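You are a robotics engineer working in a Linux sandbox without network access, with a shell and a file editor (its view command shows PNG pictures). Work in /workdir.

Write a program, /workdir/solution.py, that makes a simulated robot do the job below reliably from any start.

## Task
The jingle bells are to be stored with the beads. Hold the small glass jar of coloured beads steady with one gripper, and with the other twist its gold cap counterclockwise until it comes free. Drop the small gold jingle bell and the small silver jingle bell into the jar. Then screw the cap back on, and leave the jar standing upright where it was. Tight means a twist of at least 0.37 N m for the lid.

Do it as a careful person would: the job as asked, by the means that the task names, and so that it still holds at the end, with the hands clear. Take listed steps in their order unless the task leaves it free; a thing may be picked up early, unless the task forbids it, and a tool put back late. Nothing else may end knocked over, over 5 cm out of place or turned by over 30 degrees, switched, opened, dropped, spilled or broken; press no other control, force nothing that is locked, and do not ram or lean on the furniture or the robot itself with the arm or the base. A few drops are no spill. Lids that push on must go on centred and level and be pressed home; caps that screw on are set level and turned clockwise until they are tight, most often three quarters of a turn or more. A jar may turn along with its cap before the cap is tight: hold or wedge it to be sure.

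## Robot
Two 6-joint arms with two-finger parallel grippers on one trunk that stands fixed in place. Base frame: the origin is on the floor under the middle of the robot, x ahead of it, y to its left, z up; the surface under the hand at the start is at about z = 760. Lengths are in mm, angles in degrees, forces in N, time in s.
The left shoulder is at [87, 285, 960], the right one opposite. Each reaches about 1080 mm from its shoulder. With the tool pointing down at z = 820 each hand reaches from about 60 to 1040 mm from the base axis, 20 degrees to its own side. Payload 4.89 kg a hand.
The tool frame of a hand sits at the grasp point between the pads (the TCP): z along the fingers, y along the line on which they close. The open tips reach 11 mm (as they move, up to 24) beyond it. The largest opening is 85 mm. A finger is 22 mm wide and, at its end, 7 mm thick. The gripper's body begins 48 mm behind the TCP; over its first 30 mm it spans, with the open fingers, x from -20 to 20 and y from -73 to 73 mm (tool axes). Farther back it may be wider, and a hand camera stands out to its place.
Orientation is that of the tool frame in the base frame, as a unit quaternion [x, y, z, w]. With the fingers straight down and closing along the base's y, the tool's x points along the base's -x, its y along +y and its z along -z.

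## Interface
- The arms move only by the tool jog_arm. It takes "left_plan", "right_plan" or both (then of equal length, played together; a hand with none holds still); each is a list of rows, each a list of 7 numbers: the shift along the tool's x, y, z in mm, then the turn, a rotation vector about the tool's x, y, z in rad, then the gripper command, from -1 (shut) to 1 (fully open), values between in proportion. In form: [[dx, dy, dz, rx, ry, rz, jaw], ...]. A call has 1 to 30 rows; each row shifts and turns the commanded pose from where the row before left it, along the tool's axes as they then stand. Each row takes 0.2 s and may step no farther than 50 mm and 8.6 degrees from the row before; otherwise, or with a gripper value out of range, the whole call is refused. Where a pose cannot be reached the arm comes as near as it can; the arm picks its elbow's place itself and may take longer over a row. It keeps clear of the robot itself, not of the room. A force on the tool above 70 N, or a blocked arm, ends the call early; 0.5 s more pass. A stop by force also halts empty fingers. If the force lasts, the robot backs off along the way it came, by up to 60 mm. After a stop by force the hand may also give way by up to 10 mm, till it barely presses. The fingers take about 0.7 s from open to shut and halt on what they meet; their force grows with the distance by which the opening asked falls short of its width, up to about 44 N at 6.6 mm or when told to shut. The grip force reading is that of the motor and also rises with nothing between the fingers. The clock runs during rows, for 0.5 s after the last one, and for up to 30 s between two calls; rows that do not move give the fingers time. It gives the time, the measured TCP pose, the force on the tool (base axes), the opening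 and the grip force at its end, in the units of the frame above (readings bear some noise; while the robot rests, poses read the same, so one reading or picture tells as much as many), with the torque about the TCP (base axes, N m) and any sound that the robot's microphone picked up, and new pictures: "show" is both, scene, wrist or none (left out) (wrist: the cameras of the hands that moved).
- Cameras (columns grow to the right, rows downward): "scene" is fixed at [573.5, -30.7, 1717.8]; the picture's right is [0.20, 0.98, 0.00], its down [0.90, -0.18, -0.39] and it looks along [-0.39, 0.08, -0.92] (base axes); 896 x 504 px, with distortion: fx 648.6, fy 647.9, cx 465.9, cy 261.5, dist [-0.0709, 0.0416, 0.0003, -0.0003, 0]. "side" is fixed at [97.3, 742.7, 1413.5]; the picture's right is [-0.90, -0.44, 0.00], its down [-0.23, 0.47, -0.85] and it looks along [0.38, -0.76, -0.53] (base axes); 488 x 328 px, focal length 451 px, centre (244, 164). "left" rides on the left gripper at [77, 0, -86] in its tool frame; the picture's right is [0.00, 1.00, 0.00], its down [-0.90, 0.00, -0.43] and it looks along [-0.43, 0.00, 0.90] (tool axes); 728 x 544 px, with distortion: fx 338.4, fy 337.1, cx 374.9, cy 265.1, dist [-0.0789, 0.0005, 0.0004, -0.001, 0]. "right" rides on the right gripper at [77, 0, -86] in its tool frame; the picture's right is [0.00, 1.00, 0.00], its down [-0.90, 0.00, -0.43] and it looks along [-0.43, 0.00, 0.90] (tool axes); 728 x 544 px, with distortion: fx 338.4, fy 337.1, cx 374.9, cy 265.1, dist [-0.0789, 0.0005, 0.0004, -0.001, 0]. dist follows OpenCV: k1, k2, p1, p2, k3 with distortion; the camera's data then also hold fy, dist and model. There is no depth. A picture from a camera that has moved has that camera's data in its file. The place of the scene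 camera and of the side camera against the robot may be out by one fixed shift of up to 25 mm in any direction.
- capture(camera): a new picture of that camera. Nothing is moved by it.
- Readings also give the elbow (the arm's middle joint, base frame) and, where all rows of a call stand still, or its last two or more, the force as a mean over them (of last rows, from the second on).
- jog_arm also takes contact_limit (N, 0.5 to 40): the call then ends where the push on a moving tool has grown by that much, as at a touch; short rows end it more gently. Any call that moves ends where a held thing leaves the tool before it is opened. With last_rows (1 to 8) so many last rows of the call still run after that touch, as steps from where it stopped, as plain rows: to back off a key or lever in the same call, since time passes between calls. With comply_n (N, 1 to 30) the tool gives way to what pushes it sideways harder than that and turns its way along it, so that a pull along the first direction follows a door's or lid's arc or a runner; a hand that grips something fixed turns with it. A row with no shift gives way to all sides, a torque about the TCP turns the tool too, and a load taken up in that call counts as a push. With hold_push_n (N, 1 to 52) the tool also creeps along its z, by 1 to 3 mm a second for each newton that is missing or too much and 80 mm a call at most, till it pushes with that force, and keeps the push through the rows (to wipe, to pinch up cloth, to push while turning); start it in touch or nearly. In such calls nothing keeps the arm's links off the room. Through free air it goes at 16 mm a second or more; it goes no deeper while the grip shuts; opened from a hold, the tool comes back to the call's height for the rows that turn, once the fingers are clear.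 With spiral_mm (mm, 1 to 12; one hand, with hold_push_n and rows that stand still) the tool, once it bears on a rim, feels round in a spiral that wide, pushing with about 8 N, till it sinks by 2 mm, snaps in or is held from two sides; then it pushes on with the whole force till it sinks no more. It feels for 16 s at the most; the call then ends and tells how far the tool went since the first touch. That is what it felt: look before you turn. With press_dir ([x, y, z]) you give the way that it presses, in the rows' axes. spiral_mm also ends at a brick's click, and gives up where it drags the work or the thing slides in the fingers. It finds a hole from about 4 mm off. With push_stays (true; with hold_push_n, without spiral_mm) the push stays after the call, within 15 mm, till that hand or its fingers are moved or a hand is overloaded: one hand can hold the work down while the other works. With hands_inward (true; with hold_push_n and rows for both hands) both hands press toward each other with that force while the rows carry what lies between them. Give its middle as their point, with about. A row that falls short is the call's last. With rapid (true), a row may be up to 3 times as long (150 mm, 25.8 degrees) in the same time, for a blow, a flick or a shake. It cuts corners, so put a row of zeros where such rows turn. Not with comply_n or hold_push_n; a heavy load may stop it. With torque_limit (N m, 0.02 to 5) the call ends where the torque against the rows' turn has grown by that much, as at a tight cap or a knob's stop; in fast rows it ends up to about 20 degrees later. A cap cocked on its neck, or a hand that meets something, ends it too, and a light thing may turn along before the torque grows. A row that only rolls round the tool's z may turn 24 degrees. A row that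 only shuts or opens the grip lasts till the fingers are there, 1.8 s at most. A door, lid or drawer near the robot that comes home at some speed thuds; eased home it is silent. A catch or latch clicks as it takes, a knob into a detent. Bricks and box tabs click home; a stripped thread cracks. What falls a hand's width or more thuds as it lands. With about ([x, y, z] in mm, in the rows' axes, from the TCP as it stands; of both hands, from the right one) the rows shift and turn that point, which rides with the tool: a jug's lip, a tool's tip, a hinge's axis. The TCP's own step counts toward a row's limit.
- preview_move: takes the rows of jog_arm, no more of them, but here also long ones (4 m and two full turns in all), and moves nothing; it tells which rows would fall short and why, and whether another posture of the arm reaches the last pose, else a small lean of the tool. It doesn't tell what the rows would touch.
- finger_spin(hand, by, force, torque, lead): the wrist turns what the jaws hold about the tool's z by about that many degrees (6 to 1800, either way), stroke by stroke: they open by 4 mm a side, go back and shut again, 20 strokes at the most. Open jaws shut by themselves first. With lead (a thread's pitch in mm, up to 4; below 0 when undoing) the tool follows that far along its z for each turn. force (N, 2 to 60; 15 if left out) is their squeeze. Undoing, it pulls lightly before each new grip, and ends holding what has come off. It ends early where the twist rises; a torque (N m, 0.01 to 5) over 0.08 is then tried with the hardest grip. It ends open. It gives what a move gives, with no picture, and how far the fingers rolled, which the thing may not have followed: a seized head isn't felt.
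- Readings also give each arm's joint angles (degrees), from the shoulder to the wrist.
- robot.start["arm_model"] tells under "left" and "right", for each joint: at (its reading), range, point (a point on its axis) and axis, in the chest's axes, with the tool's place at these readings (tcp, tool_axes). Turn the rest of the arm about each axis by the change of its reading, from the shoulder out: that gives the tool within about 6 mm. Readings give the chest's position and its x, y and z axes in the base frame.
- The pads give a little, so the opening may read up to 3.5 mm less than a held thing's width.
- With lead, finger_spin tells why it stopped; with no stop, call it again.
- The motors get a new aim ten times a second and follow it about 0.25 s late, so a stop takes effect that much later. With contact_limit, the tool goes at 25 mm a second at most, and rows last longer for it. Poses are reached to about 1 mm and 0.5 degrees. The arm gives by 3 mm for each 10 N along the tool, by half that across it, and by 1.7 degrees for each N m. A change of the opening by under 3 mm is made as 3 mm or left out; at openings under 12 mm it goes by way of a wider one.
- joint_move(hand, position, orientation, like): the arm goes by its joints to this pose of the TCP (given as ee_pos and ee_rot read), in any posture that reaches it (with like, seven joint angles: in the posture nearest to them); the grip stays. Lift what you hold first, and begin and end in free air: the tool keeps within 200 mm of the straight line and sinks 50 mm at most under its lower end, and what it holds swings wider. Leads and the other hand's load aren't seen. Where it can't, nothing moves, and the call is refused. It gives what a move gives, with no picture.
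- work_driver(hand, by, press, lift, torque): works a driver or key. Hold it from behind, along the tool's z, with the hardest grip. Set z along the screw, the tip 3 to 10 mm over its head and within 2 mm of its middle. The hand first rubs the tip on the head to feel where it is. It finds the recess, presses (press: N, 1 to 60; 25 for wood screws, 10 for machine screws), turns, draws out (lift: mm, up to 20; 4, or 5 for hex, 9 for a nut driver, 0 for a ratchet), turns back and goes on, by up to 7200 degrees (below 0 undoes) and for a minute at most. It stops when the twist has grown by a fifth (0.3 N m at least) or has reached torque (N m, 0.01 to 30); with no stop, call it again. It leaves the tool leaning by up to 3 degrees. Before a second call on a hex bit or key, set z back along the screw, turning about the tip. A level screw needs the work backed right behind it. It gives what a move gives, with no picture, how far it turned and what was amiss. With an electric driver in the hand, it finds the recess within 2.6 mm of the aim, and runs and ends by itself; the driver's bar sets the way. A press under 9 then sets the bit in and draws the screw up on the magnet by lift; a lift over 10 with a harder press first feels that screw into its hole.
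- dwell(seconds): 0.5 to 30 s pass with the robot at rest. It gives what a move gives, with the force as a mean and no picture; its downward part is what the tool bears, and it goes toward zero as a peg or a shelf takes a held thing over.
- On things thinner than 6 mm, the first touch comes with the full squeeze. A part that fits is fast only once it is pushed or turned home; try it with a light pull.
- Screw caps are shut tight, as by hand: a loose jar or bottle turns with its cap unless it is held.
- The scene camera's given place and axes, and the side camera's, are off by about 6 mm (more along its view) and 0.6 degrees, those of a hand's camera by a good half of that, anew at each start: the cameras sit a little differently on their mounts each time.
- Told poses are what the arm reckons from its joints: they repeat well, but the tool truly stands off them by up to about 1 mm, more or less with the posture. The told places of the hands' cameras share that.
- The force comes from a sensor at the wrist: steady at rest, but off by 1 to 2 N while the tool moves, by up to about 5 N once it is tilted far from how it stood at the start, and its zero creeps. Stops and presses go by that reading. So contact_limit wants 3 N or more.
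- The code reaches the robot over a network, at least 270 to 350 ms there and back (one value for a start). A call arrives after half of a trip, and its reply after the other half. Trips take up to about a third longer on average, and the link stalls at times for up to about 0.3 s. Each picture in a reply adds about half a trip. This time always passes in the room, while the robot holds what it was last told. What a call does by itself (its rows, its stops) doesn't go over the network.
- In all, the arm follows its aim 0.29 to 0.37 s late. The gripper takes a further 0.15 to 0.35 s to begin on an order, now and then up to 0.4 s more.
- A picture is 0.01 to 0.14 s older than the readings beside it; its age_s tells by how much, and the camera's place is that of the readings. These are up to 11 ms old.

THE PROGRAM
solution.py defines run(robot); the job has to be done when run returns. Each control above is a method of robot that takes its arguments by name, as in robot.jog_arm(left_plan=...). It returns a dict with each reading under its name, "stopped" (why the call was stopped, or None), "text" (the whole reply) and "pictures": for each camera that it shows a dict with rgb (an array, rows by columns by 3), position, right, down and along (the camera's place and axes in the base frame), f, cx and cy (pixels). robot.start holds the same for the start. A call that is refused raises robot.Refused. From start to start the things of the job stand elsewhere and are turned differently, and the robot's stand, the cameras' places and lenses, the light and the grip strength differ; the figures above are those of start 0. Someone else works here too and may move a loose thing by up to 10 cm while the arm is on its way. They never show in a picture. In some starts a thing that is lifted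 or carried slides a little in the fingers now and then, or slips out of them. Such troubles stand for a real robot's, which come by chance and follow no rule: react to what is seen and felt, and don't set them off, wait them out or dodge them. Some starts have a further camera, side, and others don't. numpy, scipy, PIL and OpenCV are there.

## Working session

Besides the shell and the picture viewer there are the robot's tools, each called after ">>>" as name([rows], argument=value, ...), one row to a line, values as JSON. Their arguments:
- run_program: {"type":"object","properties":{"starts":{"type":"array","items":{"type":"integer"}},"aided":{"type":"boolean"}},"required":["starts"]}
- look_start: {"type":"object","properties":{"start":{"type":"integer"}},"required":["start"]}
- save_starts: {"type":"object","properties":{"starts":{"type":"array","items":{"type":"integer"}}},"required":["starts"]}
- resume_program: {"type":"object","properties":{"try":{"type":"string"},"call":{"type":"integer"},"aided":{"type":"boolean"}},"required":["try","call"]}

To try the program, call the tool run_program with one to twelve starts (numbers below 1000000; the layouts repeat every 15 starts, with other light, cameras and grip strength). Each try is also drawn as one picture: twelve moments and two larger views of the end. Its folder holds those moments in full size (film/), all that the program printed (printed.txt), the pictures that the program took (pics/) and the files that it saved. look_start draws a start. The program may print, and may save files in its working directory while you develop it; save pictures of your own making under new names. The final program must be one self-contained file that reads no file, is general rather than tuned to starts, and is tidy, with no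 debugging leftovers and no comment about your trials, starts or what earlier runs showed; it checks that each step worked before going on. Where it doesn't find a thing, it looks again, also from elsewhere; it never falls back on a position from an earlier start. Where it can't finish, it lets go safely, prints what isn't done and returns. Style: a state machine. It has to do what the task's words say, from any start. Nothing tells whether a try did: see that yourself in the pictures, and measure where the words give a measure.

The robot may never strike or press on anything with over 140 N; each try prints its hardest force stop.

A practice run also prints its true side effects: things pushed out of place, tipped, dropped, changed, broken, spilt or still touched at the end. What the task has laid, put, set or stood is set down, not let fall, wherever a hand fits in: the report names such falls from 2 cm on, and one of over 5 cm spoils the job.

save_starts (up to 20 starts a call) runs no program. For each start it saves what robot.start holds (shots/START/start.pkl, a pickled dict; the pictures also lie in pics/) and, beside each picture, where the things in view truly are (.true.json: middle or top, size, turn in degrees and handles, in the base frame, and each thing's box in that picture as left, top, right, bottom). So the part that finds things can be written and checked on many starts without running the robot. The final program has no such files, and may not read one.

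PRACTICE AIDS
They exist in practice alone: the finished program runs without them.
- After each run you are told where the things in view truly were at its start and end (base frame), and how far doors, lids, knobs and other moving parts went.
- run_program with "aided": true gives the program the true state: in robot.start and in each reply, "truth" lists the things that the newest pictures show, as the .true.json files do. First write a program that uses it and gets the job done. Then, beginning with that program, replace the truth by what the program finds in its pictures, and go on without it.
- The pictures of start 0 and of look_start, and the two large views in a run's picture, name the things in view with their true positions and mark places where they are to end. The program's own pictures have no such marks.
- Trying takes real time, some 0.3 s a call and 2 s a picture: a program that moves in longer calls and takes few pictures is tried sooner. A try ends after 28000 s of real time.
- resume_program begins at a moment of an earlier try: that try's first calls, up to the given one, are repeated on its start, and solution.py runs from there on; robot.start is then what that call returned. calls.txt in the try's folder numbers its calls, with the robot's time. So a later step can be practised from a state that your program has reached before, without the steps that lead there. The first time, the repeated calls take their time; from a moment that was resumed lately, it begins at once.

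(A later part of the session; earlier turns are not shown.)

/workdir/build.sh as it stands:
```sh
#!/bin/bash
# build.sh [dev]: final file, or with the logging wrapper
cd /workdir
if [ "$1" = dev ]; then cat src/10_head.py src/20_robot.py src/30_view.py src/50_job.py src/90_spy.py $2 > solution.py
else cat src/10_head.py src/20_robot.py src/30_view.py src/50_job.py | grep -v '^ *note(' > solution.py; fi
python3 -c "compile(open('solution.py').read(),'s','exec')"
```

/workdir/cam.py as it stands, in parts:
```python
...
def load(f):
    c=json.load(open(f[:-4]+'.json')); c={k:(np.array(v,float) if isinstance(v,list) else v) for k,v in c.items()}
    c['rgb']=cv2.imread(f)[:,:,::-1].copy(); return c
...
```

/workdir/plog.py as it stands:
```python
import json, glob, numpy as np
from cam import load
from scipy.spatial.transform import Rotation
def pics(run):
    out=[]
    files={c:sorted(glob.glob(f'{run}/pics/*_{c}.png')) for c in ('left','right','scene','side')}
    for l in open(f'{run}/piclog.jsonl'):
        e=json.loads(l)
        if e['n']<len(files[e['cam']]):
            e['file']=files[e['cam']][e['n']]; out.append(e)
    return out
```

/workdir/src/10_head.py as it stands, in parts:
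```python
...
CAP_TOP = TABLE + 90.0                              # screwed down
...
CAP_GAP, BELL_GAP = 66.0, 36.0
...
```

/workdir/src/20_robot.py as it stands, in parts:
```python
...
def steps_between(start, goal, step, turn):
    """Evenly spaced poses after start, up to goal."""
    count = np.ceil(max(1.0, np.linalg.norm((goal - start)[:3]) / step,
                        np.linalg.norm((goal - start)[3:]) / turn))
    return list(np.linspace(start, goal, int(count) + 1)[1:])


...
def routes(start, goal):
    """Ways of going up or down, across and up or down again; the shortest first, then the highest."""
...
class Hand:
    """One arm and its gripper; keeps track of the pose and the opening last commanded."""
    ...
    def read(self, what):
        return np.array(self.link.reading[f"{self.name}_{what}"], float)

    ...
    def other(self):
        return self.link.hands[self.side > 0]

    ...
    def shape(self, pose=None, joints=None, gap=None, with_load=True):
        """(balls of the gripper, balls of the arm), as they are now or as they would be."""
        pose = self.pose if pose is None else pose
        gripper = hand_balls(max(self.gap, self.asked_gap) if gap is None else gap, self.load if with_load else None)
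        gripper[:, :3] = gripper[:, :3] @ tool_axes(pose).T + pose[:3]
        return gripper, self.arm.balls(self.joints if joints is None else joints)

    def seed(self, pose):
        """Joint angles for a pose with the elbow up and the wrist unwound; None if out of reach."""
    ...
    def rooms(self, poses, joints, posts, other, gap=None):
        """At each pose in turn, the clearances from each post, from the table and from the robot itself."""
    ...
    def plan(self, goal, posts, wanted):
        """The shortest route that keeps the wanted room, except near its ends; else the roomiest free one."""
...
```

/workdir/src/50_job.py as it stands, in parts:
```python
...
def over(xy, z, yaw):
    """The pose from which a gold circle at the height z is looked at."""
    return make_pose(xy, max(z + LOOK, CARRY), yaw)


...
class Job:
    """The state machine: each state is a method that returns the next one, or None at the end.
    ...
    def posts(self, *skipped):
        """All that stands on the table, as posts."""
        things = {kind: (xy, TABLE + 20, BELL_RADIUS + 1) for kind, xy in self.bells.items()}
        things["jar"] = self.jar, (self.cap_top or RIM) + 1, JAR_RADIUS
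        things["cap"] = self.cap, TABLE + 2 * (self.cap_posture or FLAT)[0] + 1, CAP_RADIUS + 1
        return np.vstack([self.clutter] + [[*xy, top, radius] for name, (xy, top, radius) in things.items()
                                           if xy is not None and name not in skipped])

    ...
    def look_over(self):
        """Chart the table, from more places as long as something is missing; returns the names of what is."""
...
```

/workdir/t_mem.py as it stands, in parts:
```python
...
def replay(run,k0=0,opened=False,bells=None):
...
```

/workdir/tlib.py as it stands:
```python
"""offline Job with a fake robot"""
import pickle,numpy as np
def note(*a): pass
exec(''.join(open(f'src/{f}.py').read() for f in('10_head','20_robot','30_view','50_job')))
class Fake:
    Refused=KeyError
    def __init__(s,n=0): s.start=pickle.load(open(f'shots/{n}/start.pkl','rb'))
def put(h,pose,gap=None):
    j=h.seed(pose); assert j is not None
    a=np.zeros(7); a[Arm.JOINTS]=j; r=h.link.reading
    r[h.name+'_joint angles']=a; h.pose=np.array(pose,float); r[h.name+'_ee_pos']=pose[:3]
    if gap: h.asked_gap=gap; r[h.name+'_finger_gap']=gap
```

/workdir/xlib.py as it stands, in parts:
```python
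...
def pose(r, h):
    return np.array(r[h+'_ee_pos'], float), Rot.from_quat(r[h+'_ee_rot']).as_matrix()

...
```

```bash
cd /workdir; awk '/INJECT before set_cap/{p=1} /== feel_cap/{p=0} p' runs/029_start121/log.txt | grep -v "r n[0-9]* .*1080\|l n[0-9]* .*10[78]" | cut -c1-220 | head -30; echo; grep -n "^set_cap\|^seated\|neck_shows" runs/029_start12/log.txt runs/029_start35/log.txt
```

```text
INJECT before set_cap
 #106 227s r n14 [400.6, 158.0, 884.3] yaw 180.1 F [-0.7, 0.3, 0.4] T [-0.07, -0.1, -0.02] gap 50.3 
   MOVED lid 0 [292.0, 153.0, 779.0] -> [400.0, 158.0, 868.0] tilt 0
 #107 231s r n24 [400.7, 158.6, 872.1] yaw 180.1 F [-0.5, 0.0, 0.8] T [-0.01, -0.03, 0.02] gap 50.3 stopped in row 15 (right hand): the force on the tool changed by as much as was asked; the commanded pose now lies on th
   MOVED lid 0 [400.0, 158.0, 868.0] -> [400.0, 158.0, 856.0] tilt 0
 #108 233s r n1 [400.7, 158.5, 872.1] yaw 180.1 F [-0.6, 0.0, 0.5] T [0.0, -0.05, 0.02] gap 65.9 
   MOVED lid 0 [400.0, 158.0, 856.0] -> [459.0, 218.0, 768.0] tilt 179
 #109 234s r n4 [400.4, 157.8, 921.9] yaw 180.1 F [-0.3, 0.4, 0.1] T [-0.03, -0.03, 0.0] gap 65.9 
== check_cap
 #110 236s r n3 [396.5, 152.8, 913.7] yaw 180.1 F [-0.5, 0.4, 0.2] T [-0.06, -0.07, 0.03] gap 65.9 
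  -> sight None
 #112 239s r n4 [436.1, 152.7, 957.9] yaw 180.1 F [-0.3, -0.2, -0.3] T [0.01, -0.03, 0.04] gap 65.9 
  -> sight None
 #114 242s r n10 [409.6, 115.2, 957.5] yaw 110.1 F [0.0, 0.3, 0.2] T [-0.03, 0.03, 0.01] gap 65.9 
  -> sight None
 #116 248s r n20 [410.2, 190.0, 957.9] yaw 250.2 F [0.0, 0.2, 0.2] T [-0.02, 0.02, 0.02] gap 65.9 
  -> sight None
check_cap None
== survey
 #118 254s r n24 [401.3, -480.8, 1078.8] yaw 180.3 F [-0.4, -0.4, 0.2] T [0.05, -0.04, 0.02] gap 85.0 
 #122 260s r n4 [470.0, -50.6, 1079.6] yaw 180.5 F [-0.1, 0.1, 0.3] T [-0.02, -0.02, -0.01] gap 85.0 
 #125 264s r n6 [319.3, -51.7, 1079.4] yaw 180.5 F [-0.3, -0.1, 0.4] T [0.03, -0.02, 0.02] gap 85.0 
 #128 266s r n4 [319.7, -141.2, 1079.6] yaw 180.3 F [-0.3, 0.4, 0.1] T [-0.06, -0.04, 0.02] gap 85.0 
  -> take_stock [] [397.36, 151.89] [460.5, 215.97] (7.0, 19.0) {}

runs/029_start12/log.txt:65:neck_shows [0.65, -1.75] 1.0
runs/029_start12/log.txt:142:set_cap 3.46
runs/029_start12/log.txt:143:neck_shows [-1.05, 0.15] 0.95
runs/029_start12/log.txt:176:set_cap 0.46
runs/029_start12/log.txt:177:neck_shows [-0.8, -0.34] 0.97
runs/029_start12/log.txt:187:seated 0.22 862.8
runs/029_start35/log.txt:188:neck_shows [0.11, -0.09] 1.0
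runs/029_start35/log.txt:261:set_cap 4.21
runs/029_start35/log.txt:262:neck_shows [0.05, 0.16] 1.0
runs/029_start35/log.txt:299:set_cap 0.64
runs/029_start35/log.txt:300:neck_shows [0.25, 0.34] 1.0
runs/029_start35/log.txt:306:seated 0.42 862.7
```

```bash
cd /workdir; sed -n '12,36p;84,91p;127,131p;158,166p' runs/029_start35/log.txt | cut -c1-260; echo; sed -n '58,63p' runs/029_start35/log.txt | cut -c1-200; echo; grep -A5 "== aim_at_cap" runs/029_start125/log.txt runs/027_start125/log.txt | cut -c1-200 | head -30; grep "plan_hold" runs/029_start125/log.txt runs/027_start125/log.txt
```

```text
== hold_jar
  -> plan_hold ['left', np.float64(262.5)]
 #13 29s r n10 [399.4, -480.6, 1079.6] yaw 180.0 F [0.1, 0.1, -0.1] T [-0.03, 0.0, 0.0] gap 85.3 
 #14 34s l n21 [278.2, 237.1, 927.5] yaw 252.5 F [-0.9, -1.1, 2.1] T [0.31, -0.23, 0.02] gap 85.3 left hand out of reach, approached as far as the arm can: row 20 (row 20: the arm would meet the robot's body; short by 4.0 mm and 6.0 degrees)
 #15 35s l n3 [278.1, 237.1, 927.5] yaw 252.4 F [-0.9, -1.0, 2.3] T [0.33, -0.24, 0.03] gap 85.3 left hand out of reach, approached as far as the arm can: row 2 (row 2: the arm would meet the robot's body; short by 4.0 mm and 7.0 degrees)
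 #16 37s l n3 [277.9, 237.1, 928.7] yaw 252.4 F [-0.7, -1.1, 2.0] T [0.29, -0.22, 0.0] gap 85.3 left hand out of reach, approached as far as the arm can: row 2 (row 2: the arm would meet the robot's body; short by 4.0 mm and 7.0 degrees)
 #17 42s l n19 [399.9, 480.7, 1079.0] yaw 180.3 F [0.4, 0.3, -0.1] T [-0.03, 0.04, -0.01] gap 85.3 
== hold_jar
  -> plan_hold ['left', np.float64(277.5)]
== hold_jar
  -> plan_hold ['left', np.float64(232.5)]
 #18 46s l n17 [324.0, 221.4, 927.9] yaw 232.8 F [-2.3, -0.5, 1.8] T [0.2, -0.34, 0.18] gap 85.3 
  -> sight [257.58, 135.87]
 #20 52s l n7 [322.3, 220.9, 836.6] yaw 232.8 F [-2.4, -0.7, 1.7] T [0.22, -0.34, 0.16] gap 85.3 
  -> sight [256.94, 135.44]
 #22 55s l n4 [290.4, 178.8, 818.3] yaw 232.8 F [-2.2, -0.6, 1.5] T [0.19, -0.3, 0.14] gap 85.3 
  -> sight [256.61, 136.11]
 #24 59s l n4 [258.5, 138.6, 800.0] yaw 232.8 F [-2.2, -0.1, 1.5] T [0.15, -0.3, 0.19] gap 85.3 
  -> sight [256.58, 136.46]
 #26 62s l n1 [258.6, 138.6, 800.1] yaw 233.0 F [-2.0, -0.3, 1.7] T [0.18, -0.3, 0.19] gap 59.2 
== aim_at_cap
 #27 65s l n1 [258.6, 138.6, 800.1] yaw 233.0 F [-2.3, 0.0, 1.4] T [0.14, -0.3, 0.21] gap 85.3 
 #28 68s l n8 [321.7, 221.3, 837.3] yaw 232.9 F [-2.6, -0.7, 1.1] T [0.11, -0.31, 0.18] gap 85.3 
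 #29 73s l n19 [401.1, 479.8, 1078.6] yaw 179.5 F [-0.3, -0.1, 0.0] T [0.01, -0.07, 0.0] gap 85.3 
== survey
INJECT <function loose at 0x7fe770f41d00>
 #75 177s l n1 [259.4, 138.3, 799.2] yaw 232.6 F [-2.4, -0.7, 1.1] T [0.13, -0.3, 0.16] gap 68.4 
 #76 183s r n23 [258.2, 136.7, 884.8] yaw 277.3 F [0.1, -0.1, 0.0] T [0.01, 0.0, -0.03] gap 21.5 stopped in row 23 (right hand): the held thing left the tool; the commanded pose is now the measured one
   MOVED lid 0 [258.0, 137.0, 847.0] -> [257.0, 136.0, 846.0] tilt 0
 #77 185s l n1 [259.4, 138.3, 799.3] yaw 232.6 F [-2.0, -0.6, 1.2] T [0.14, -0.3, 0.14] gap 59.2 
== park_cap
== recover_load
 #78 187s r n3 [257.8, 136.5, 909.3] yaw 277.3 F [-0.1, 0.5, 0.1] T [-0.08, -0.01, 0.01] gap 0.0 
== aim_at_cap
 #112 275s l n1 [260.1, 137.8, 798.6] yaw 232.6 F [-2.4, -0.1, 1.3] T [0.11, -0.32, 0.21] gap 84.7 
 #113 278s l n8 [322.4, 219.7, 836.3] yaw 232.8 F [-2.7, -0.6, 1.2] T [0.12, -0.34, 0.2] gap 85.3 
 #114 283s l n19 [398.3, 479.7, 1081.0] yaw 180.0 F [-0.2, 0.3, 0.2] T [-0.04, -0.06, -0.01] gap 84.7 
== survey
  -> sight [257.47, 133.74]
 #141 348s l n4 [259.7, 136.6, 799.5] yaw 232.4 F [-2.1, 0.2, 1.1] T [0.08, -0.28, 0.19] gap 84.7 
  -> sight [257.12, 134.07]
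 #143 351s l n1 [260.0, 136.7, 799.6] yaw 232.4 F [-2.1, -0.2, 1.1] T [0.11, -0.29, 0.18] gap 58.9 
== aim_at_cap
 #144 357s r n26 [258.1, 134.7, 913.6] yaw 277.3 F [-0.5, 0.6, 0.3] T [-0.08, -0.07, 0.0] gap 66.4 
 #146 361s r n12 [257.9, 134.7, 913.4] yaw 187.5 F [-0.7, 0.4, 0.4] T [-0.05, -0.11, 0.01] gap 66.4 
   shares [1.0, 1.0] -0.72 -0.07
  -> measure [258.3, 134.44, 852.39]

== aim_at_cap
 #52 129s r n26 [256.8, 135.6, 910.1] yaw 277.7 F [-0.3, 0.5, 0.1] T [-0.08, -0.04, 0.02] gap 66.4 
 #54 133s r n12 [257.2, 135.6, 910.4] yaw 187.5 F [-0.1, 0.0, -0.1] T [0.0, 0.0, -0.01] gap 66.4 
   shares [0.98, 1.0] -0.33 -0.02
  -> measure [258.44, 136.35, 850.0]
INJECT before unscrew

runs/029_start125/log.txt:== aim_at_cap
runs/029_start125/log.txt- #23 55s r n26 [256.4, 137.2, 909.6] yaw 277.6 F [0.2, 0.1, 0.1] T [-0.02, 0.03, 0.01] gap 66.4 
runs/029_start125/log.txt- #25 59s r n12 [257.5, 137.4, 909.9] yaw 187.6 F [-0.2, 0.0, 0.3] T [0.0, -0.02, 0.0] gap 66.4 
runs/029_start125/log.txt-   shares [0.96, 1.0] -0.09 -0.69
runs/029_start125/log.txt-  -> measure [257.3, 137.1, 850.0]
runs/029_start125/log.txt-INJECT before unscrew
--
runs/029_start125/log.txt:== aim_at_cap
runs/029_start125/log.txt- #133 303s r n26 [259.0, 137.5, 913.0] yaw 187.3 F [-0.7, 0.1, 0.1] T [-0.01, -0.1, 0.0] gap 66.0 
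runs/029_start125/log.txt- #135 307s r n12 [259.1, 137.4, 913.3] yaw 277.5 F [-0.6, 0.1, -0.2] T [-0.02, -0.09, 0.01] gap 66.0 
runs/029_start125/log.txt-   shares [1.0, 1.0] 0.4 -0.35
runs/029_start125/log.txt-  -> measure [258.32, 136.04, 853.5]
runs/029_start125/log.txt-== tighten
--
runs/027_start125/log.txt:== aim_at_cap
runs/027_start125/log.txt- #23 56s r n26 [257.5, 137.7, 909.9] yaw 277.5 F [-0.3, -0.1, 0.0] T [0.02, -0.04, -0.01] gap 66.4 
runs/027_start125/log.txt- #25 60s r n12 [256.9, 138.0, 910.4] yaw 187.6 F [0.2, -0.3, -0.1] T [0.03, 0.04, 0.01] gap 66.4 
runs/027_start125/log.txt-   shares [1.0, 1.0] 0.35 -0.71
runs/027_start125/log.txt-  -> measure [256.71, 137.83, 850.0]
runs/027_start125/log.txt-== unscrew
--
runs/027_start125/log.txt:== aim_at_cap
runs/027_start125/log.txt- #124 281s r n25 [256.7, 139.9, 913.7] yaw 187.6 F [-0.5, 0.3, 0.1] T [-0.04, -0.08, 0.0] gap 66.0 
runs/027_start125/log.txt- #126 285s r n12 [256.8, 139.6, 913.8] yaw 277.3 F [-0.7, 0.3, -0.1] T [-0.06, -0.12, -0.01] gap 66.0 
runs/027_start125/log.txt-   shares [1.0, 1.0] 0.27 -0.34
runs/027_start125/log.txt-  -> measure [255.93, 138.62, 853.5]
runs/027_start125/log.txt-== tighten
runs/029_start125/log.txt:  -> plan_hold ['left', np.float64(232.5)]
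runs/029_start125/log.txt:  -> plan_hold ['left', np.float64(232.5)]
runs/027_start125/log.txt:  -> plan_hold ['left', np.float64(232.5)]
runs/027_start125/log.txt:  -> plan_hold ['left', np.float64(232.5)]
```

```bash
cd /workdir
cat > solution.py <<'EOF'
import pickle
def run(robot):
    s = {k: v for k, v in robot.start.items() if k != "pictures"}
    pickle.dump(s, open("state.pkl", "wb"))
    print(list(s))
EOF
cat t_hold.py | head -50; sed -n 1,128p src/20_robot.py
```

```text
from t_mem import *
for run in sys.argv[1:]:
    job=replay(run); job.look_over(); h,b=job.plan_hold(); posts=job.posts('jar'); hold=job.hold_pose(b); way=[backed(hold, s*STAND_OFF) for s in (1,.5,0)]
    print(run[-7:],h.name,b,round(h.room([at_height(way[0],RIM+80),*way],posts,h.other.shape_at_rest(),OPEN)),end='; ')


# ---------------------------------------------------------------- geometry of the robot

def make_pose(xy, z, yaw, tilt=90.0):
    return np.array([xy[0], xy[1], z, yaw, tilt], float)


def tool_axes(pose):
    """The tool's x, y and z axes as columns."""
    yaw, tilt = np.radians(pose[3:])
    ahead = np.array([np.cos(yaw), np.sin(yaw), 0.0])
    up = np.array([0.0, 0.0, 1.0])
    x = np.sin(tilt) * ahead + np.cos(tilt) * up
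    y = np.array([np.sin(yaw), -np.cos(yaw), 0.0])
    return np.column_stack([x, y, np.cos(tilt) * ahead - np.sin(tilt) * up])


def backed(pose, distance):
    """The pose drawn back along the fingers."""
    return pose - np.r_[tool_axes(pose)[:, 2] * distance, 0.0, 0.0]


def at_height(pose, z):
    return make_pose(pose, z, *pose[3:])


def steps_between(start, goal, step, turn):
    """Evenly spaced poses after start, up to goal."""
    count = np.ceil(max(1.0, np.linalg.norm((goal - start)[:3]) / step,
                        np.linalg.norm((goal - start)[3:]) / turn))
    return list(np.linspace(start, goal, int(count) + 1)[1:])


def ball_row(a, b, radius):
    """Balls (x, y, z, radius) that fill a rod from a to b."""
    count = int(np.linalg.norm(np.subtract(b, a)) / (0.8 * radius)) + 2
    return np.column_stack([np.linspace(a, b, count), np.full(count, radius)])


def hand_balls(gap, load=None):
    """The gripper with its camera and what it carries, as balls in the tool frame."""
    half = gap / 2
    tip = np.interp(gap, [16, 35, 51, 68, 85], [24, 23, 20.5, 16.7, 11])
    parts = [[[81, 0, -102, 19], [52, 0, -119, 12], [0, 0, -136, 40]],
             ball_row((-44, -8, -96), (-44, 8, -96), 14), ball_row((-44, -8, -115), (-44, 8, -115), 14),
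             ball_row((0, -12, -68), (0, 12, -68), 21), ball_row((0, -25, -92), (0, 25, -92), 21)]
    for side in (-1, 1):
        for x in (-5, 5):
            parts.append(ball_row((x, side * (half + 6), tip - 7), (x, side * (half + 6), tip - 35), 8))
        parts.append(ball_row((0, side * (half + 4), tip - 52), (0, side * (half + 20), tip - 54), 15))
        parts.append(ball_row((0, side * (half + 20), tip - 54), (0, side * 59, -80), 14))
    if load == "cap":
        ring = spokes(np.array([0, 0, CAP_GRIP + 7]), np.radians(np.arange(0, 360, 30)), [18])[:, 0]
        parts.append(np.column_stack([ring, np.full(len(ring), 8)]))
    if load == "bell":
        parts.append([0, 0, BELL_GRIP, BELL_RADIUS])
    return np.vstack(parts)


def room_between(balls, others):
    """Least distance between two sets of balls."""
    return float((cdist(balls[:, :3], others[:, :3]) - balls[:, 3:] - others[:, 3]).min())


def room_around(balls, posts):
    """Least distance from the balls to each upright post (x, y, top, radius) on the table."""
    beside = np.maximum(cdist(balls[:, :2], posts[:, :2]) - posts[:, 3], 0)
    above = np.maximum(balls[:, 2:3] - posts[:, 2], 0)
    return (np.hypot(beside, above) - balls[:, 3:]).min(axis=0)


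class Arm:
    """Kinematics of one arm, from the model that the robot gives."""
    JOINTS = [0, 1, 3, 4, 5, 6]

    def __init__(self, start, name):
        model, chest = start["arm_model"][name], np.array(start["chest position"])
        self.zero = np.array(model["at"])[self.JOINTS]
        self.points = np.array(model["point"])[self.JOINTS] + chest
        self.axes = np.array(model["axis"])[self.JOINTS]
        self.axes /= np.linalg.norm(self.axes, axis=1, keepdims=True)
        self.tcp, self.tool = np.array(model["tcp"]) + chest, np.array(model["tool_axes"]).T
        self.limits = np.array(model["range"])[self.JOINTS] + [8, -8]
        self.limits[4] = [22, 158]      # away from the straight wrist
        self.limits[3, 1] = 190         # wrist joints above the hand

    def forward(self, joints):
        turns = Rotation.from_rotvec(self.axes * np.radians(joints - self.zero)[:, None]).as_matrix()
        turn, shift, points, axes = np.eye(3), np.zeros(3), [], []
        for point, axis, own in zip(self.points, self.axes, turns):
            points.append(turn @ point + shift)
            axes.append(turn @ axis)
            shift, turn = shift + turn @ (point - own @ point), turn @ own
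        return turn @ self.tcp + shift, turn @ self.tool, np.array(points), np.array(axes)

    def solve(self, pose, joints):
        """Joint angles for a pose, in the posture of the given ones; None if out of reach."""
        joints, wanted = np.array(joints, float), tool_axes(pose)
        for _ in range(30):
            tcp, tool, points, axes = self.forward(joints)
            error = np.r_[(pose[:3] - tcp) / 300, cv2.Rodrigues(wanted @ tool.T)[0].ravel()]
            if np.linalg.norm(error) < 2e-3:
                inside = (self.limits[:, 0] < joints) & (joints < self.limits[:, 1])
                return joints if inside.all() else None
            jacobian = np.vstack([np.cross(axes, tcp - points).T / 300, axes.T])
            change = np.linalg.solve(jacobian.T @ jacobian + 1e-4 * np.eye(6), jacobian.T @ error)
            joints += np.degrees(change * min(1.0, 0.5 / np.abs(change).max()))
        return None

    def balls(self, joints):
        """The links from the shoulder to the gripper as balls."""
        tcp, tool, (_, shoulder, elbow, wrist1, wrist2, _), axes = self.forward(joints)
        upper = elbow - axes[1] * ((elbow - shoulder) @ axes[1])
        middle = tcp - 242 * tool[:, 2]
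        return np.vstack([ball_row(shoulder, upper, 58), ball_row(upper, elbow, 66),
                          ball_row(elbow, wrist1, 48), ball_row(wrist1, wrist2, 52),
                          ball_row(wrist2, middle, 52), ball_row(middle - 10 * tool[:, 2], middle, 50),
                          ball_row(middle, tcp - 160 * tool[:, 2], 42)])


# ---------------------------------------------------------------- moving the hands

def routes(start, goal):
    """Ways of going up or down, across and up or down again; the shortest first, then the highest."""
    way = (goal - start)[:2]
    aside = np.array([-way[1], way[0]]) / (np.linalg.norm(way) + 1e-6)
    far = np.linalg.norm(way) > 30
```

>>> resume_program(try="029_start35", call=26)

```text
start 35: the program ran to its end; ended at 63 s after 0 calls; force stops 0; side effects: bead jar is still touched; picture: runs/030_start35/film.png
truly, at the start (base frame, mm): bead jar middle [257.0, 137.0, 804.0], turned 177.0 degrees; jingle bell middle [311.0, 9.0, 770.0], turned -29.0 degrees; jingle bell middle [352.0, -145.0, 770.0], turned -142.0 degrees; ornament stand middle [572.0, -180.0, 864.0], turned 90.0 degrees; bead bowl middle [502.0, 0.0, 783.0], turned 90.0 degrees; gift box lid middle [720.0, -180.0, 769.0], turned 93.0 degrees; star ornament middle [536.0, -345.0, 762.0], turned 110.0 degrees; rubber stamp middle [720.0, -330.0, 799.0], turned 158.0 degrees; pipe cleaner middle [603.0, 278.0, 763.0]; pipe cleaner middle [632.0, 277.0, 763.0]; mini pom-pom middle [758.0, 15.0, 771.0], turned 105.0 degrees; gift box middle [840.0, -180.0, 795.0], turned 90.0 degrees; sponge middle [550.0, -450.0, 776.0]; mini pom-pom middle [776.0, 11.0, 771.0], turned 110.0 degrees; mini pom-pom middle [766.0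, 30.0, 771.0], turned 126.0 degrees; mini pom-pom middle [797.0, -12.0, 771.0], turned 127.0 degrees
truly, at the end (base frame, mm): bead jar middle [257.0, 137.0, 804.0], turned 177.0 degrees; jingle bell middle [311.0, 9.0, 770.0], turned -29.0 degrees; jingle bell middle [352.0, -145.0, 770.0], turned -142.0 degrees; lid middle [257.0, 137.0, 844.0], turned 177.0 degrees; bead bowl middle [502.0, 0.0, 783.0], turned 90.0 degrees; sponge middle [550.0, -450.0, 776.0]; pipe cleaner middle [603.0, 278.0, 763.0]; star ornament middle [536.0, -345.0, 762.0], turned 110.0 degrees; pipe cleaner middle [632.0, 277.0, 763.0]; coiling dowel middle [685.0, 230.0, 765.0], turned 94.0 degrees; ornament stand middle [572.0, -180.0, 864.0], turned 90.0 degrees
['stopped', 'text', 'time', 'left_ee_pos', 'left_ee_rot', 'left_wrist_force', 'left_mean force', 'left_torque', 'left_finger_gap', 'left_finger_force', 'left_joint angles', 'left_elbow', 'right_ee_pos', 'right_ee_rot', 'right_wrist_force', 'right_mean force', 'right_torque', 'right_finger_gap', 'right_finger_force', 'right_joint angles', 'right_elbow', "left joints allow a turn about the tool's z of", 'chest position', 'chest axes', 'arm_model']
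```

```bash
cd /workdir; ./build.sh dev; cat t_mem.py | head -50; cat > t_plan.py <<'EOF'
import pickle, numpy as np, types
src=''.join(open(f'src/{n}.py').read() for n in ('10_head','20_robot','30_view','50_job'))
note=lambda *a:None
exec(src)
np.set_printoptions(precision=1,suppress=True,linewidth=170)
s=pickle.load(open('runs/030_start35/state.pkl','rb'))
job=Job(types.SimpleNamespace(start=s)); job.jar=np.array([256.58,136.46]); job.bells={'gold':np.array([311,9.]),'silver':np.array([352,-145.])}
job.holder.pose[3]=232.5; job.holder.asked_gap=0
h=job.turner; h.asked_gap=CAP_GAP; posts=job.posts(); other=h.other.shape()
print(h.pose, h.joints, job.holder.joints)
goal=over(job.jar,CAP_TOP,277.5)
print('goal',next(h.rooms([goal],h.seed(goal),posts,other)), h.seed(goal))
for route in routes(h.pose,goal)[:40]:
    poses = sum((steps_between(a, b, 25, 12) for a, b in zip([h.pose] + route, route)), [])
    R=np.array(list(h.rooms(poses,h.joints,posts,other)))
    print(route[1], len(R),len(poses), R.min(axis=0), R[:,-1].argmin())
try: print(h.plan(goal,posts,20))
except Stuck as e: print(e)
EOF
python3 t_plan.py
```

```text
import sys,time,resource,glob,json
from tlib import *
from plog import pics
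from cam import load
def replay(run,k0=0,opened=False,bells=None):
    job=Job(Fake(0)); job.opened=opened
    if bells is not None: job.bells={b:None for b in bells}
    P=[e for e in pics(run) if e['tag']=='survey']; first=P[:8]; P=P[k0:]
    def shots_of(Q):
        shots={h:[] for h in job.link.hands}
        for k in range(4):
            es=Q[2*k:2*k+2]
            for e in es:
                h=[h for h in job.link.hands if h.name==e['cam']][0]
                put(h,make_pose(e['pos'],e['pos'][2],180))
            for e in es:
                h=[h for h in job.link.hands if h.name==e['cam']][0]
                shots[h].append((load(e['file']),np.vstack([h.shape(with_load=False)[0],*h.other.shape()])))
        return shots
    shots=shots_of(first)
    for h in shots: h.camera_offset=camera_offset([View(*s) for s in shots[h]],h.position,h.axes,h.gap)
    def sweep(a,b):
        Q=[P.pop(0) for _ in range(8)]; shots=shots_of(Q); job.truth=Q[-1]['things']
        return [[View(*s,h.axes@h.camera_offset) for s in shots[h]] for h in shots]
    job.sweep=sweep
    return job
if __name__=='__main__':
  for run in sys.argv[1:]:
    job=replay(run); t=time.process_time()
    print(job.look_over(),job.jar.round(),{k:v.round() for k,v in job.bells.items()},len(job.clutter),end=' ')
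    h,b=job.plan_hold(); job.holder,job.turner=h,h.other; job.bearing=b
    put(h,job.hold_pose(b),59); put(h.other,make_pose(job.jar,CARRY,b+45),50); job.cap_top=None
    print(job.parking_pose().round(),round(time.process_time()-t,1),'s',resource.getrusage(0).ru_maxrss//1024,'MB')
[ 398.9 -480.2 1079.8  180.    90. ] [-33.  -24.2 118.   93.8  90.  -32.9] [ -5.9  23.9 140.6 102.3  46.6  20. ]
goal [166.  293.5  50.2 142.2  18.3  30.9] [ 57.4  19.6 102.5 122.1  90.  -40.1]
[ 327.7 -171.9 1079.8  228.8   90. ] 34 34 [166.  258.3  50.2 142.2  18.3   8.8] 26
[ 327.7 -171.9 1060.   228.8   90. ] 33 33 [166.  258.2  50.2 142.2  18.3  12.6] 26
[ 327.7 -171.9 1030.   228.8   90. ] 33 33 [166.  238.   50.2 142.2  18.3  16.9] 27
[ 327.7 -171.9 1000.   228.8   90. ] 34 34 [166.  208.   50.2 142.2  18.3  19.4] 29
[ 327.7 -171.9 1090.   228.8   90. ] 35 35 [166.  258.2  50.2 142.2  18.3   7.4] 26
[ 327.7 -171.9  970.   228.8   90. ] 34 34 [166.  178.   50.2 142.2  18.3  21.9] 30
[ 327.7 -171.9  940.   228.8   90. ] 34 34 [148.4 148.   50.2 142.2  18.3  26.5] 31
[ 327.7 -171.9  910.   228.8   90. ] 34 34 [118.5 118.   50.1 142.2  18.3  30.9] 32
[ 405.7 -153.9 1079.8  228.8   90. ] 36 36 [166.  258.3  50.2 142.2  18.3   8.8] 28
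[ 249.8 -189.9 1079.8  228.8   90. ] 36 36 [166.  258.3  50.2 142.2  18.3   8.8] 28
[ 405.7 -153.9 1060.   228.8   90. ] 35 35 [166.  258.2  50.2 142.2  18.3  12.6] 28
[ 249.8 -189.9 1060.   228.8   90. ] 35 35 [166.  258.2  50.2 142.2  18.3  12.6] 28
[ 405.7 -153.9 1030.   228.8   90. ] 35 35 [166.  238.1  50.2 142.2  18.3  16.9] 29
[ 249.8 -189.9 1030.   228.8   90. ] 35 35 [166.  242.6  50.2 142.2  18.3  16.9] 29
[ 405.7 -153.9 1000.   228.8   90. ] 36 36 [166.  208.1  50.2 142.2  18.3  19.4] 31
[ 249.8 -189.9 1000.   228.8   90. ] 36 36 [166.  213.2  50.2 142.2  18.3  19.4] 31
[ 405.7 -153.9 1090.   228.8   90. ] 37 37 [166.  258.2  50.2 142.2  18.3   7.4] 28
[ 249.8 -189.9 1090.   228.8   90. ] 37 37 [166.  258.2  50.2 142.2  18.3   7.4] 28
[ 405.7 -153.9  970.   228.8   90. ] 36 36 [166.  178.1  50.2 142.2  18.3  21.9] 32
[ 249.8 -189.9  970.   228.8   90. ] 36 36 [166.  184.   50.2 142.2  18.3  21.9] 32
[ 405.7 -153.9  940.   228.8   90. ] 36 36 [148.5 148.1  50.2 142.2  18.3  26.5] 33
[ 249.8 -189.9  940.   228.8   90. ] 36 36 [148.  155.1  50.2 142.2  18.3  26.5] 33
[ 405.7 -153.9  910.   228.8   90. ] 36 36 [118.6 118.2  48.5 142.2  18.3  30.9] 34
[ 249.8 -189.9  910.   228.8   90. ] 36 36 [118.  126.7  50.2 142.2  18.3  30.9] 34
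[ 483.6 -135.9 1079.8  228.8   90. ] 38 38 [166.  258.3  50.2 142.2  18.3   8.8] 30
[ 171.8 -207.9 1079.8  228.8   90. ] 38 38 [166.  258.3  50.2 142.2  18.3   8.8] 30
[ 483.6 -135.9 1060.   228.8   90. ] 37 37 [166.  258.2  50.2 142.2  18.3  12.6] 30
[ 171.8 -207.9 1060.   228.8   90. ] 37 37 [166.  258.2  50.2 142.2  18.3  12.6] 30
[ 483.6 -135.9 1030.   228.8   90. ] 37 37 [166.  249.2  50.2 142.2  18.3  16.9] 31
[ 171.8 -207.9 1030.   228.8   90. ] 37 37 [166.  258.2  50.2 142.2  18.3  16.9] 31
[ 483.6 -135.9 1000.   228.8   90. ] 38 38 [166.  220.7  50.2 142.2  18.3  19.4] 33
[ 171.8 -207.9 1000.   228.8   90. ] 38 38 [166.  231.1  50.2 142.2  18.3  19.4] 33
[ 483.6 -135.9 1090.   228.8   90. ] 39 39 [166.  258.2  50.2 142.2  18.3   7.4] 30
[ 171.8 -207.9 1090.   228.8   90. ] 39 39 [166.  258.2  50.2 142.2  18.3   7.4] 30
[ 483.6 -135.9  970.   228.8   90. ] 38 38 [166.  192.6  50.2 142.2  18.3  21.9] 34
[ 171.8 -207.9  970.   228.8   90. ] 38 38 [166.  204.4  50.2 142.2  18.3  21.9] 34
[ 483.6 -135.9  940.   228.8   90. ] 38 38 [148.  165.1  50.2 142.2  18.3  26.5] 35
[ 171.8 -207.9  940.   228.8   90. ] 38 38 [150.2 178.7  50.2 142.2  18.3  26.1] 17
[ 483.6 -135.9  910.   228.8   90. ] 38 38 [118.  138.6  47.5 142.2  18.3  30.9] 36
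[ 171.8 -207.9  910.   228.8   90. ] 38 38 [120.7 154.5  49.  142.2  18.3  11.4] 18
[array([ 398.9, -480.2,  970. ,  180. ,   90. ]), array([ 327.7, -171.9,  970. ,  228.8,   90. ]), array([256.6, 136.5, 970. , 277.5,  90. ]), array([256.6, 136.5, 910. , 277.5,  90. ])]
```

```bash
cd /workdir; cat > t_plan2.py <<'EOF'
from t_mem import *
import pickle, types
np.set_printoptions(precision=1,suppress=True,linewidth=170)
job=replay('runs/029_start35'); job.look_over()
c=job.clutter; print(len(c)); 
near=c[np.hypot(*(c[:,:2]-job.jar).T)<260]; print(near[np.argsort(-near[:,2])][:25])
print('tall',c[c[:,2]>900])
s=pickle.load(open('runs/030_start35/state.pkl','rb'))
j=Job(types.SimpleNamespace(start=s)); j.jar=np.array([256.58,136.46]); j.bells=job.bells; j.clutter=c
j.holder.pose[3]=232.5; j.holder.asked_gap=0
h=j.turner; h.asked_gap=CAP_GAP; posts=j.posts(); other=h.other.shape()
goal=over(j.jar,CAP_TOP,277.5)
g=next(h.rooms([goal],h.seed(goal),posts,other)); k=g[:-3].argmin(); print('goal',g[k],posts[k],g[-3:])
for route in routes(h.pose,goal):
    poses = sum((steps_between(a, b, 25, 12) for a, b in zip([h.pose] + route, route)), [])
    R=np.array(list(h.rooms(poses,h.joints,posts,other))); m=R.min(axis=0); k=m[:-3].argmin()
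    print(route[1][:3], len(R),len(poses), round(m[k]),posts[k], m[-3:])
try: print(h.plan(goal,posts,20))
except Stuck as e: print(e)
EOF
python3 t_plan2.py | head -90; sed -n '/def find_posts/,/^class\|^def [a-z_]*(.*:$/p' src/30_view.py | head -5; grep -n "def \|^class" src/30_view.py
```

```text
226
[[456.  12. 810.   9.]
 [456.  -0. 810.   9.]
 [456. -12. 810.   9.]
 [456. -24. 810.   9.]
 [468.  12. 810.   9.]
 [468. -12. 810.   9.]
 [456.  36. 810.   9.]
 [456.  24. 810.   9.]
 [468.  24. 810.   9.]
 [468.  36. 810.   9.]
 [468.  48. 810.   9.]
 [480.  36. 810.   9.]
 [492.  48. 810.   9.]
 [480.  60. 810.   9.]
 [480.  48. 810.   9.]
 [444.  12. 798.   9.]
 [492.  24. 798.   9.]
 [480.  12. 798.   9.]
 [444. -12. 798.   9.]
 [444.  24. 798.   9.]
 [444.  -0. 786.   9.]
 [480.  24. 786.   9.]
 [492.  36. 786.   9.]]
tall [[ 528. -204.  990.   35.]
 [ 528. -192.  990.   35.]
 [ 528. -180.  990.   35.]
 [ 540. -192.  990.   35.]
 [ 540. -180.  990.   35.]
 [ 540. -168.  990.   35.]
 [ 552. -180.  990.   35.]
 [ 564. -156.  990.   35.]
 [ 576. -180.  990.   35.]
 [ 576. -168.  990.   35.]
 [ 576. -156.  990.   35.]]
goal 50.158806359730185 [256.6 136.5 851.   30. ] [142.2  18.3  30.9]
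[ 327.7 -171.9 1079.8] 34 34 50 [256.6 136.5 851.   30. ] [142.2  18.3   8.8]
[ 327.7 -171.9 1060. ] 33 33 50 [256.6 136.5 851.   30. ] [142.2  18.3  12.6]
[ 327.7 -171.9 1030. ] 33 33 50 [256.6 136.5 851.   30. ] [142.2  18.3  16.9]
[ 327.7 -171.9 1000. ] 34 34 50 [256.6 136.5 851.   30. ] [142.2  18.3  19.4]
[ 327.7 -171.9 1090. ] 35 35 50 [256.6 136.5 851.   30. ] [142.2  18.3   7.4]
[ 327.7 -171.9  970. ] 34 34 50 [256.6 136.5 851.   30. ] [142.2  18.3  21.9]
[ 327.7 -171.9  940. ] 34 34 50 [256.6 136.5 851.   30. ] [142.2  18.3  26.5]
[ 327.7 -171.9  910. ] 34 34 50 [256.6 136.5 851.   30. ] [142.2  18.3  30.9]
[ 405.7 -153.9 1079.8] 36 36 50 [256.6 136.5 851.   30. ] [142.2  18.3   8.8]
[ 249.8 -189.9 1079.8] 36 36 50 [256.6 136.5 851.   30. ] [142.2  18.3   8.8]
[ 405.7 -153.9 1060. ] 35 35 50 [256.6 136.5 851.   30. ] [142.2  18.3  12.6]
[ 249.8 -189.9 1060. ] 35 35 50 [256.6 136.5 851.   30. ] [142.2  18.3  12.6]
[ 405.7 -153.9 1030. ] 35 35 50 [256.6 136.5 851.   30. ] [142.2  18.3  16.9]
[ 249.8 -189.9 1030. ] 35 35 50 [256.6 136.5 851.   30. ] [142.2  18.3  16.9]
[ 405.7 -153.9 1000. ] 36 36 40 [ 528. -180.  990.   35.] [142.2  18.3  19.4]
[ 249.8 -189.9 1000. ] 36 36 50 [256.6 136.5 851.   30. ] [142.2  18.3  19.4]
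[ 405.7 -153.9 1090. ] 37 37 50 [256.6 136.5 851.   30. ] [142.2  18.3   7.4]
[ 249.8 -189.9 1090. ] 37 37 50 [256.6 136.5 851.   30. ] [142.2  18.3   7.4]
[ 405.7 -153.9  970. ] 36 36 31 [ 528. -192.  990.   35.] [142.2  18.3  21.9]
[ 249.8 -189.9  970. ] 36 36 50 [256.6 136.5 851.   30. ] [142.2  18.3  21.9]
[ 405.7 -153.9  940. ] 36 36 25 [ 528. -192.  990.   35.] [142.2  18.3  26.5]
[ 249.8 -189.9  940. ] 36 36 50 [256.6 136.5 851.   30. ] [142.2  18.3  26.5]
[ 405.7 -153.9  910. ] 36 36 25 [ 528. -192.  990.   35.] [142.2  18.3  30.9]
[ 249.8 -189.9  910. ] 36 36 50 [256.6 136.5 851.   30. ] [142.2  18.3  30.9]
[ 483.6 -135.9 1079.8] 38 38 50 [256.6 136.5 851.   30. ] [142.2  18.3   8.8]
[ 171.8 -207.9 1079.8] 38 38 50 [256.6 136.5 851.   30. ] [142.2  18.3   8.8]
[ 483.6 -135.9 1060. ] 37 37 50 [256.6 136.5 851.   30. ] [142.2  18.3  12.6]
[ 171.8 -207.9 1060. ] 37 37 50 [256.6 136.5 851.   30. ] [142.2  18.3  12.6]
[ 483.6 -135.9 1030. ] 37 37 28 [ 528. -204.  990.   35.] [142.2  18.3  16.9]
[ 171.8 -207.9 1030. ] 37 37 50 [256.6 136.5 851.   30. ] [142.2  18.3  16.9]
[ 483.6 -135.9 1000. ] 38 38 -2 [ 528. -204.  990.   35.] [142.2  18.3  19.4]
[ 171.8 -207.9 1000. ] 38 38 50 [256.6 136.5 851.   30. ] [142.2  18.3  19.4]
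[ 483.6 -135.9 1090. ] 39 39 50 [256.6 136.5 851.   30. ] [142.2  18.3   7.4]
[ 171.8 -207.9 1090. ] 39 39 50 [256.6 136.5 851.   30. ] [142.2  18.3   7.4]
[ 483.6 -135.9  970. ] 38 38 -8 [ 528. -204.  990.   35.] [142.2  18.3  21.9]
[ 171.8 -207.9  970. ] 38 38 50 [256.6 136.5 851.   30. ] [142.2  18.3  21.9]
[ 483.6 -135.9  940. ] 38 38 -15 [ 528. -204.  990.   35.] [142.2  18.3  26.5]
[ 171.8 -207.9  940. ] 38 38 50 [256.6 136.5 851.   30. ] [142.2  18.3  26.1]
[ 483.6 -135.9  910. ] 38 38 -15 [ 528. -204.  990.   35.] [142.2  18.3  30.9]
[ 171.8 -207.9  910. ] 38 38 49 [256.6 136.5 851.   30. ] [142.2  18.3  11.4]
[array([ 398.9, -480.2,  970. ,  180. ,   90. ]), array([ 327.7, -171.9,  970. ,  228.8,   90. ]), array([256.6, 136.5, 970. , 277.5,  90. ]), array([256.6, 136.5, 910. , 277.5,  90. ])]
def find_posts(sweeps):
    """Upright posts (x, y, top, radius) that cover what stands on the table; a sweep is one camera's views."""
    points = np.vstack([raised_points(view, [other for other in sweep if other is not view])
                        for sweep in sweeps for view in sweep])
    cells, counts = np.unique(np.round(points / 12), axis=0, return_counts=True)
5:def blur(image, sigma):
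9:def ramp(value, none, full):
14:def level_grid(low, high, z, pitch):
20:def spokes(centre, angles, radii):
26:def band_kernel(inner, outer, pitch):
34:def peaks(grid, score, least, spacing, most):
40:class View:
43:    def __init__(self, picture, balls, offset=0.0):
72:    def project(self, points):
84:    def sample(self, points, *images):
89:    def onto_plane(self, points, z):
94:    def bearing(self, point):
99:def fit_circle(view, centre, radius, angles, response, reach):
120:def gold_edge(yellow, grey, _pitch):
126:def gold_band(yellow, _grey, pitch):
130:def fit_cap(view, top, reach=5.0):
136:def fit_ring(view, centre, reach=5.0, arc=180):
142:def gold_circles(view, low, high, z, inside, outside):
152:def find_caps(view, low, high, z):
164:def find_rings(view, low, high):
174:def find_jars(view, low, high, top):
185:def find_open_jars(view, low, high):
189:def find_laid_caps(view, low, high):
193:def find_caps_on_edge(view, low, high):
205:def camera_offset(views, tcp, axes, gap):
230:def facing_patch(view, centre, half=18):
239:def glints(image, size):
243:def middle_of_glints(view, centre):
254:def judge_bell(view, centre, kind):
281:def find_bells(view, low, high, kind):
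293:def raised_points(view, others):
303:    def window(image):
306:    def detail(source, points):
328:def find_posts(sweeps):
347:def bare_radii(view):
355:class Chart:
358:    def __init__(self, finders):
363:    def add(self, sweeps):
370:    def weigh(self, name, guess):
378:    def agreed(self, name, plausible=None):
384:    def bare_round(self, xy):
```

```bash
cd /workdir; cat > tmp/f4.py <<'EOF'
import pickle
_plan = Hand.plan
class Quit(BaseException): pass
def plan(self, goal, posts, wanted):
    try: return _plan(self, goal, posts, wanted)
    except Stuck:
        if self.name == 'right':
            pickle.dump(dict(goal=goal, posts=posts, wanted=wanted, reading={k: v for k, v in self.link.reading.items() if k != 'pictures'},
                 poses=[h.pose for h in self.link.hands], gaps=[h.asked_gap for h in self.link.hands]), open('stuck.pkl', 'wb'))
            raise Quit()
        raise
Hand.plan = plan
_u = Job.unscrew
def unscrew(self): raise Quit()
Job.unscrew = unscrew
_run2 = run
def run(robot):
    try: _run2(robot)
    except Quit: print('quit')
EOF
./build.sh dev "src/95_inject.py tmp/f3.py tmp/f4.py"; sed -n '/^def raised_points/,/^def bare_radii/p' src/30_view.py
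```

```text
def raised_points(view, others):
    """Points of the edges in a view that the other views show to stand above the table."""
    ground = level_grid(*WORK_AREA, TABLE, MAP_PITCH)
    seen = view.sample(ground, view.free)[0] > 0.9
    if not seen.any():
        return np.zeros((0, 3))
    rows, columns = np.nonzero(seen)
    ground = ground[rows.min():rows.max() + 1, columns.min():columns.max() + 1]
    rise = (view.position - ground) / (view.position[2] - TABLE)

    def window(image):
        return cv2.blur(image, (5, 5))

    def detail(source, points):
        edges, free = source.sample(points, source.edges, source.free)
        return edges, window(np.einsum("ijk,ijk->ij", edges, edges)), window(free) > 0.99

    own, own_power, own_free = detail(view, ground)
    heights, matches = np.arange(0.0, 240.0, 6.0), []
    for height in heights:
        total, count = 0.0, 0.0
        for other in others:
            edges, power, free = detail(other, ground + height * rise)
            total = total + free * 2 * window(np.einsum("ijk,ijk->ij", own, edges)) / (own_power + power + 1e-4)
            count = count + free
        matches.append(np.where(count > 0, total / (count + 0.15), np.nan))
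    matches = np.array(matches)
    flat = np.fmax(matches[0], matches[1])
    matches = np.nan_to_num(matches)
    best = matches.max(axis=0)
    height = heights[(matches > best - 0.02).argmax(axis=0)]
    raised = own_free & (own_power > 0.001) & (best > 0.7) & (best > flat + 0.25)
    return (ground + height[..., None] * rise)[raised]


def find_posts(sweeps):
    """Upright posts (x, y, top, radius) that cover what stands on the table; a sweep is one camera's views."""
    points = np.vstack([raised_points(view, [other for other in sweep if other is not view])
                        for sweep in sweeps for view in sweep])
    cells, counts = np.unique(np.round(points / 12), axis=0, return_counts=True)
    points = 12 * cells[counts >= 6]
    if len(points) == 0:
        return NO_POSTS
    showing, denying = 0, 0
    for view in sum(sweeps, []):
        busy, free = view.sample(points[None], cv2.dilate(view.busy, np.ones((11, 11), np.uint8)), view.free)
        showing, denying = showing + (free[0] > 0.9), denying + ((free[0] > 0.9) & (busy[0] < BLANK))
    points = points[(denying <= showing // 6) & (showing >= 3)]
    _, clump = connected_components(cdist(points, points) < 38, directed=False)
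    standing = [n for n in set(clump) if (clump == n).sum() >= 5 and points[clump == n, 2].min() < TABLE + 70]
    tops = {(x, y): z for x, y, z in points[np.isin(clump, standing)]}
    return np.array([[x, y, z + 6, 9] for (x, y), z in tops.items()], float).reshape(-1, 4)


def bare_radii(view):
```

>>> run_program(starts=[35], aided=true)

```text
start 35: the program ran to its end; ended at 60 s after 26 calls; force stops 0; side effects: bead jar is still touched; picture: runs/031_start35/film.png
truly, at the start (base frame, mm): bead jar middle [257.0, 137.0, 804.0], turned 177.0 degrees; jingle bell middle [311.0, 9.0, 770.0], turned -29.0 degrees; jingle bell middle [352.0, -145.0, 770.0], turned -142.0 degrees; ornament stand middle [572.0, -180.0, 864.0], turned 90.0 degrees; bead bowl middle [502.0, 0.0, 783.0], turned 90.0 degrees; gift box lid middle [720.0, -180.0, 769.0], turned 93.0 degrees; star ornament middle [536.0, -345.0, 762.0], turned 110.0 degrees; rubber stamp middle [720.0, -330.0, 799.0], turned 158.0 degrees; pipe cleaner middle [603.0, 278.0, 763.0]; pipe cleaner middle [632.0, 277.0, 763.0]; mini pom-pom middle [758.0, 15.0, 771.0], turned 105.0 degrees; gift box middle [840.0, -180.0, 795.0], turned 90.0 degrees; sponge middle [550.0, -450.0, 776.0]; mini pom-pom middle [776.0, 11.0, 771.0], turned 110.0 degrees; mini pom-pom middle [766.0, 30.0, 771.0], turned 126.0 degrees; mini pom-pom middle [797.0, -12.0, 771.0], turned 127.0 degrees
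truly, at the end (base frame, mm): bead jar middle [257.0, 137.0, 804.0], turned 177.0 degrees; jingle bell middle [311.0, 9.0, 770.0], turned -29.0 degrees; jingle bell middle [352.0, -145.0, 770.0], turned -142.0 degrees; lid middle [257.0, 137.0, 844.0], turned 177.0 degrees; bead bowl middle [502.0, 0.0, 783.0], turned 90.0 degrees; pipe cleaner middle [603.0, 278.0, 763.0]; pipe cleaner middle [632.0, 277.0, 763.0]; coiling dowel middle [685.0, 230.0, 765.0], turned 94.0 degrees; ornament stand middle [572.0, -180.0, 864.0], turned 90.0 degrees
survey hold_jar aim_at_cap
quit
```

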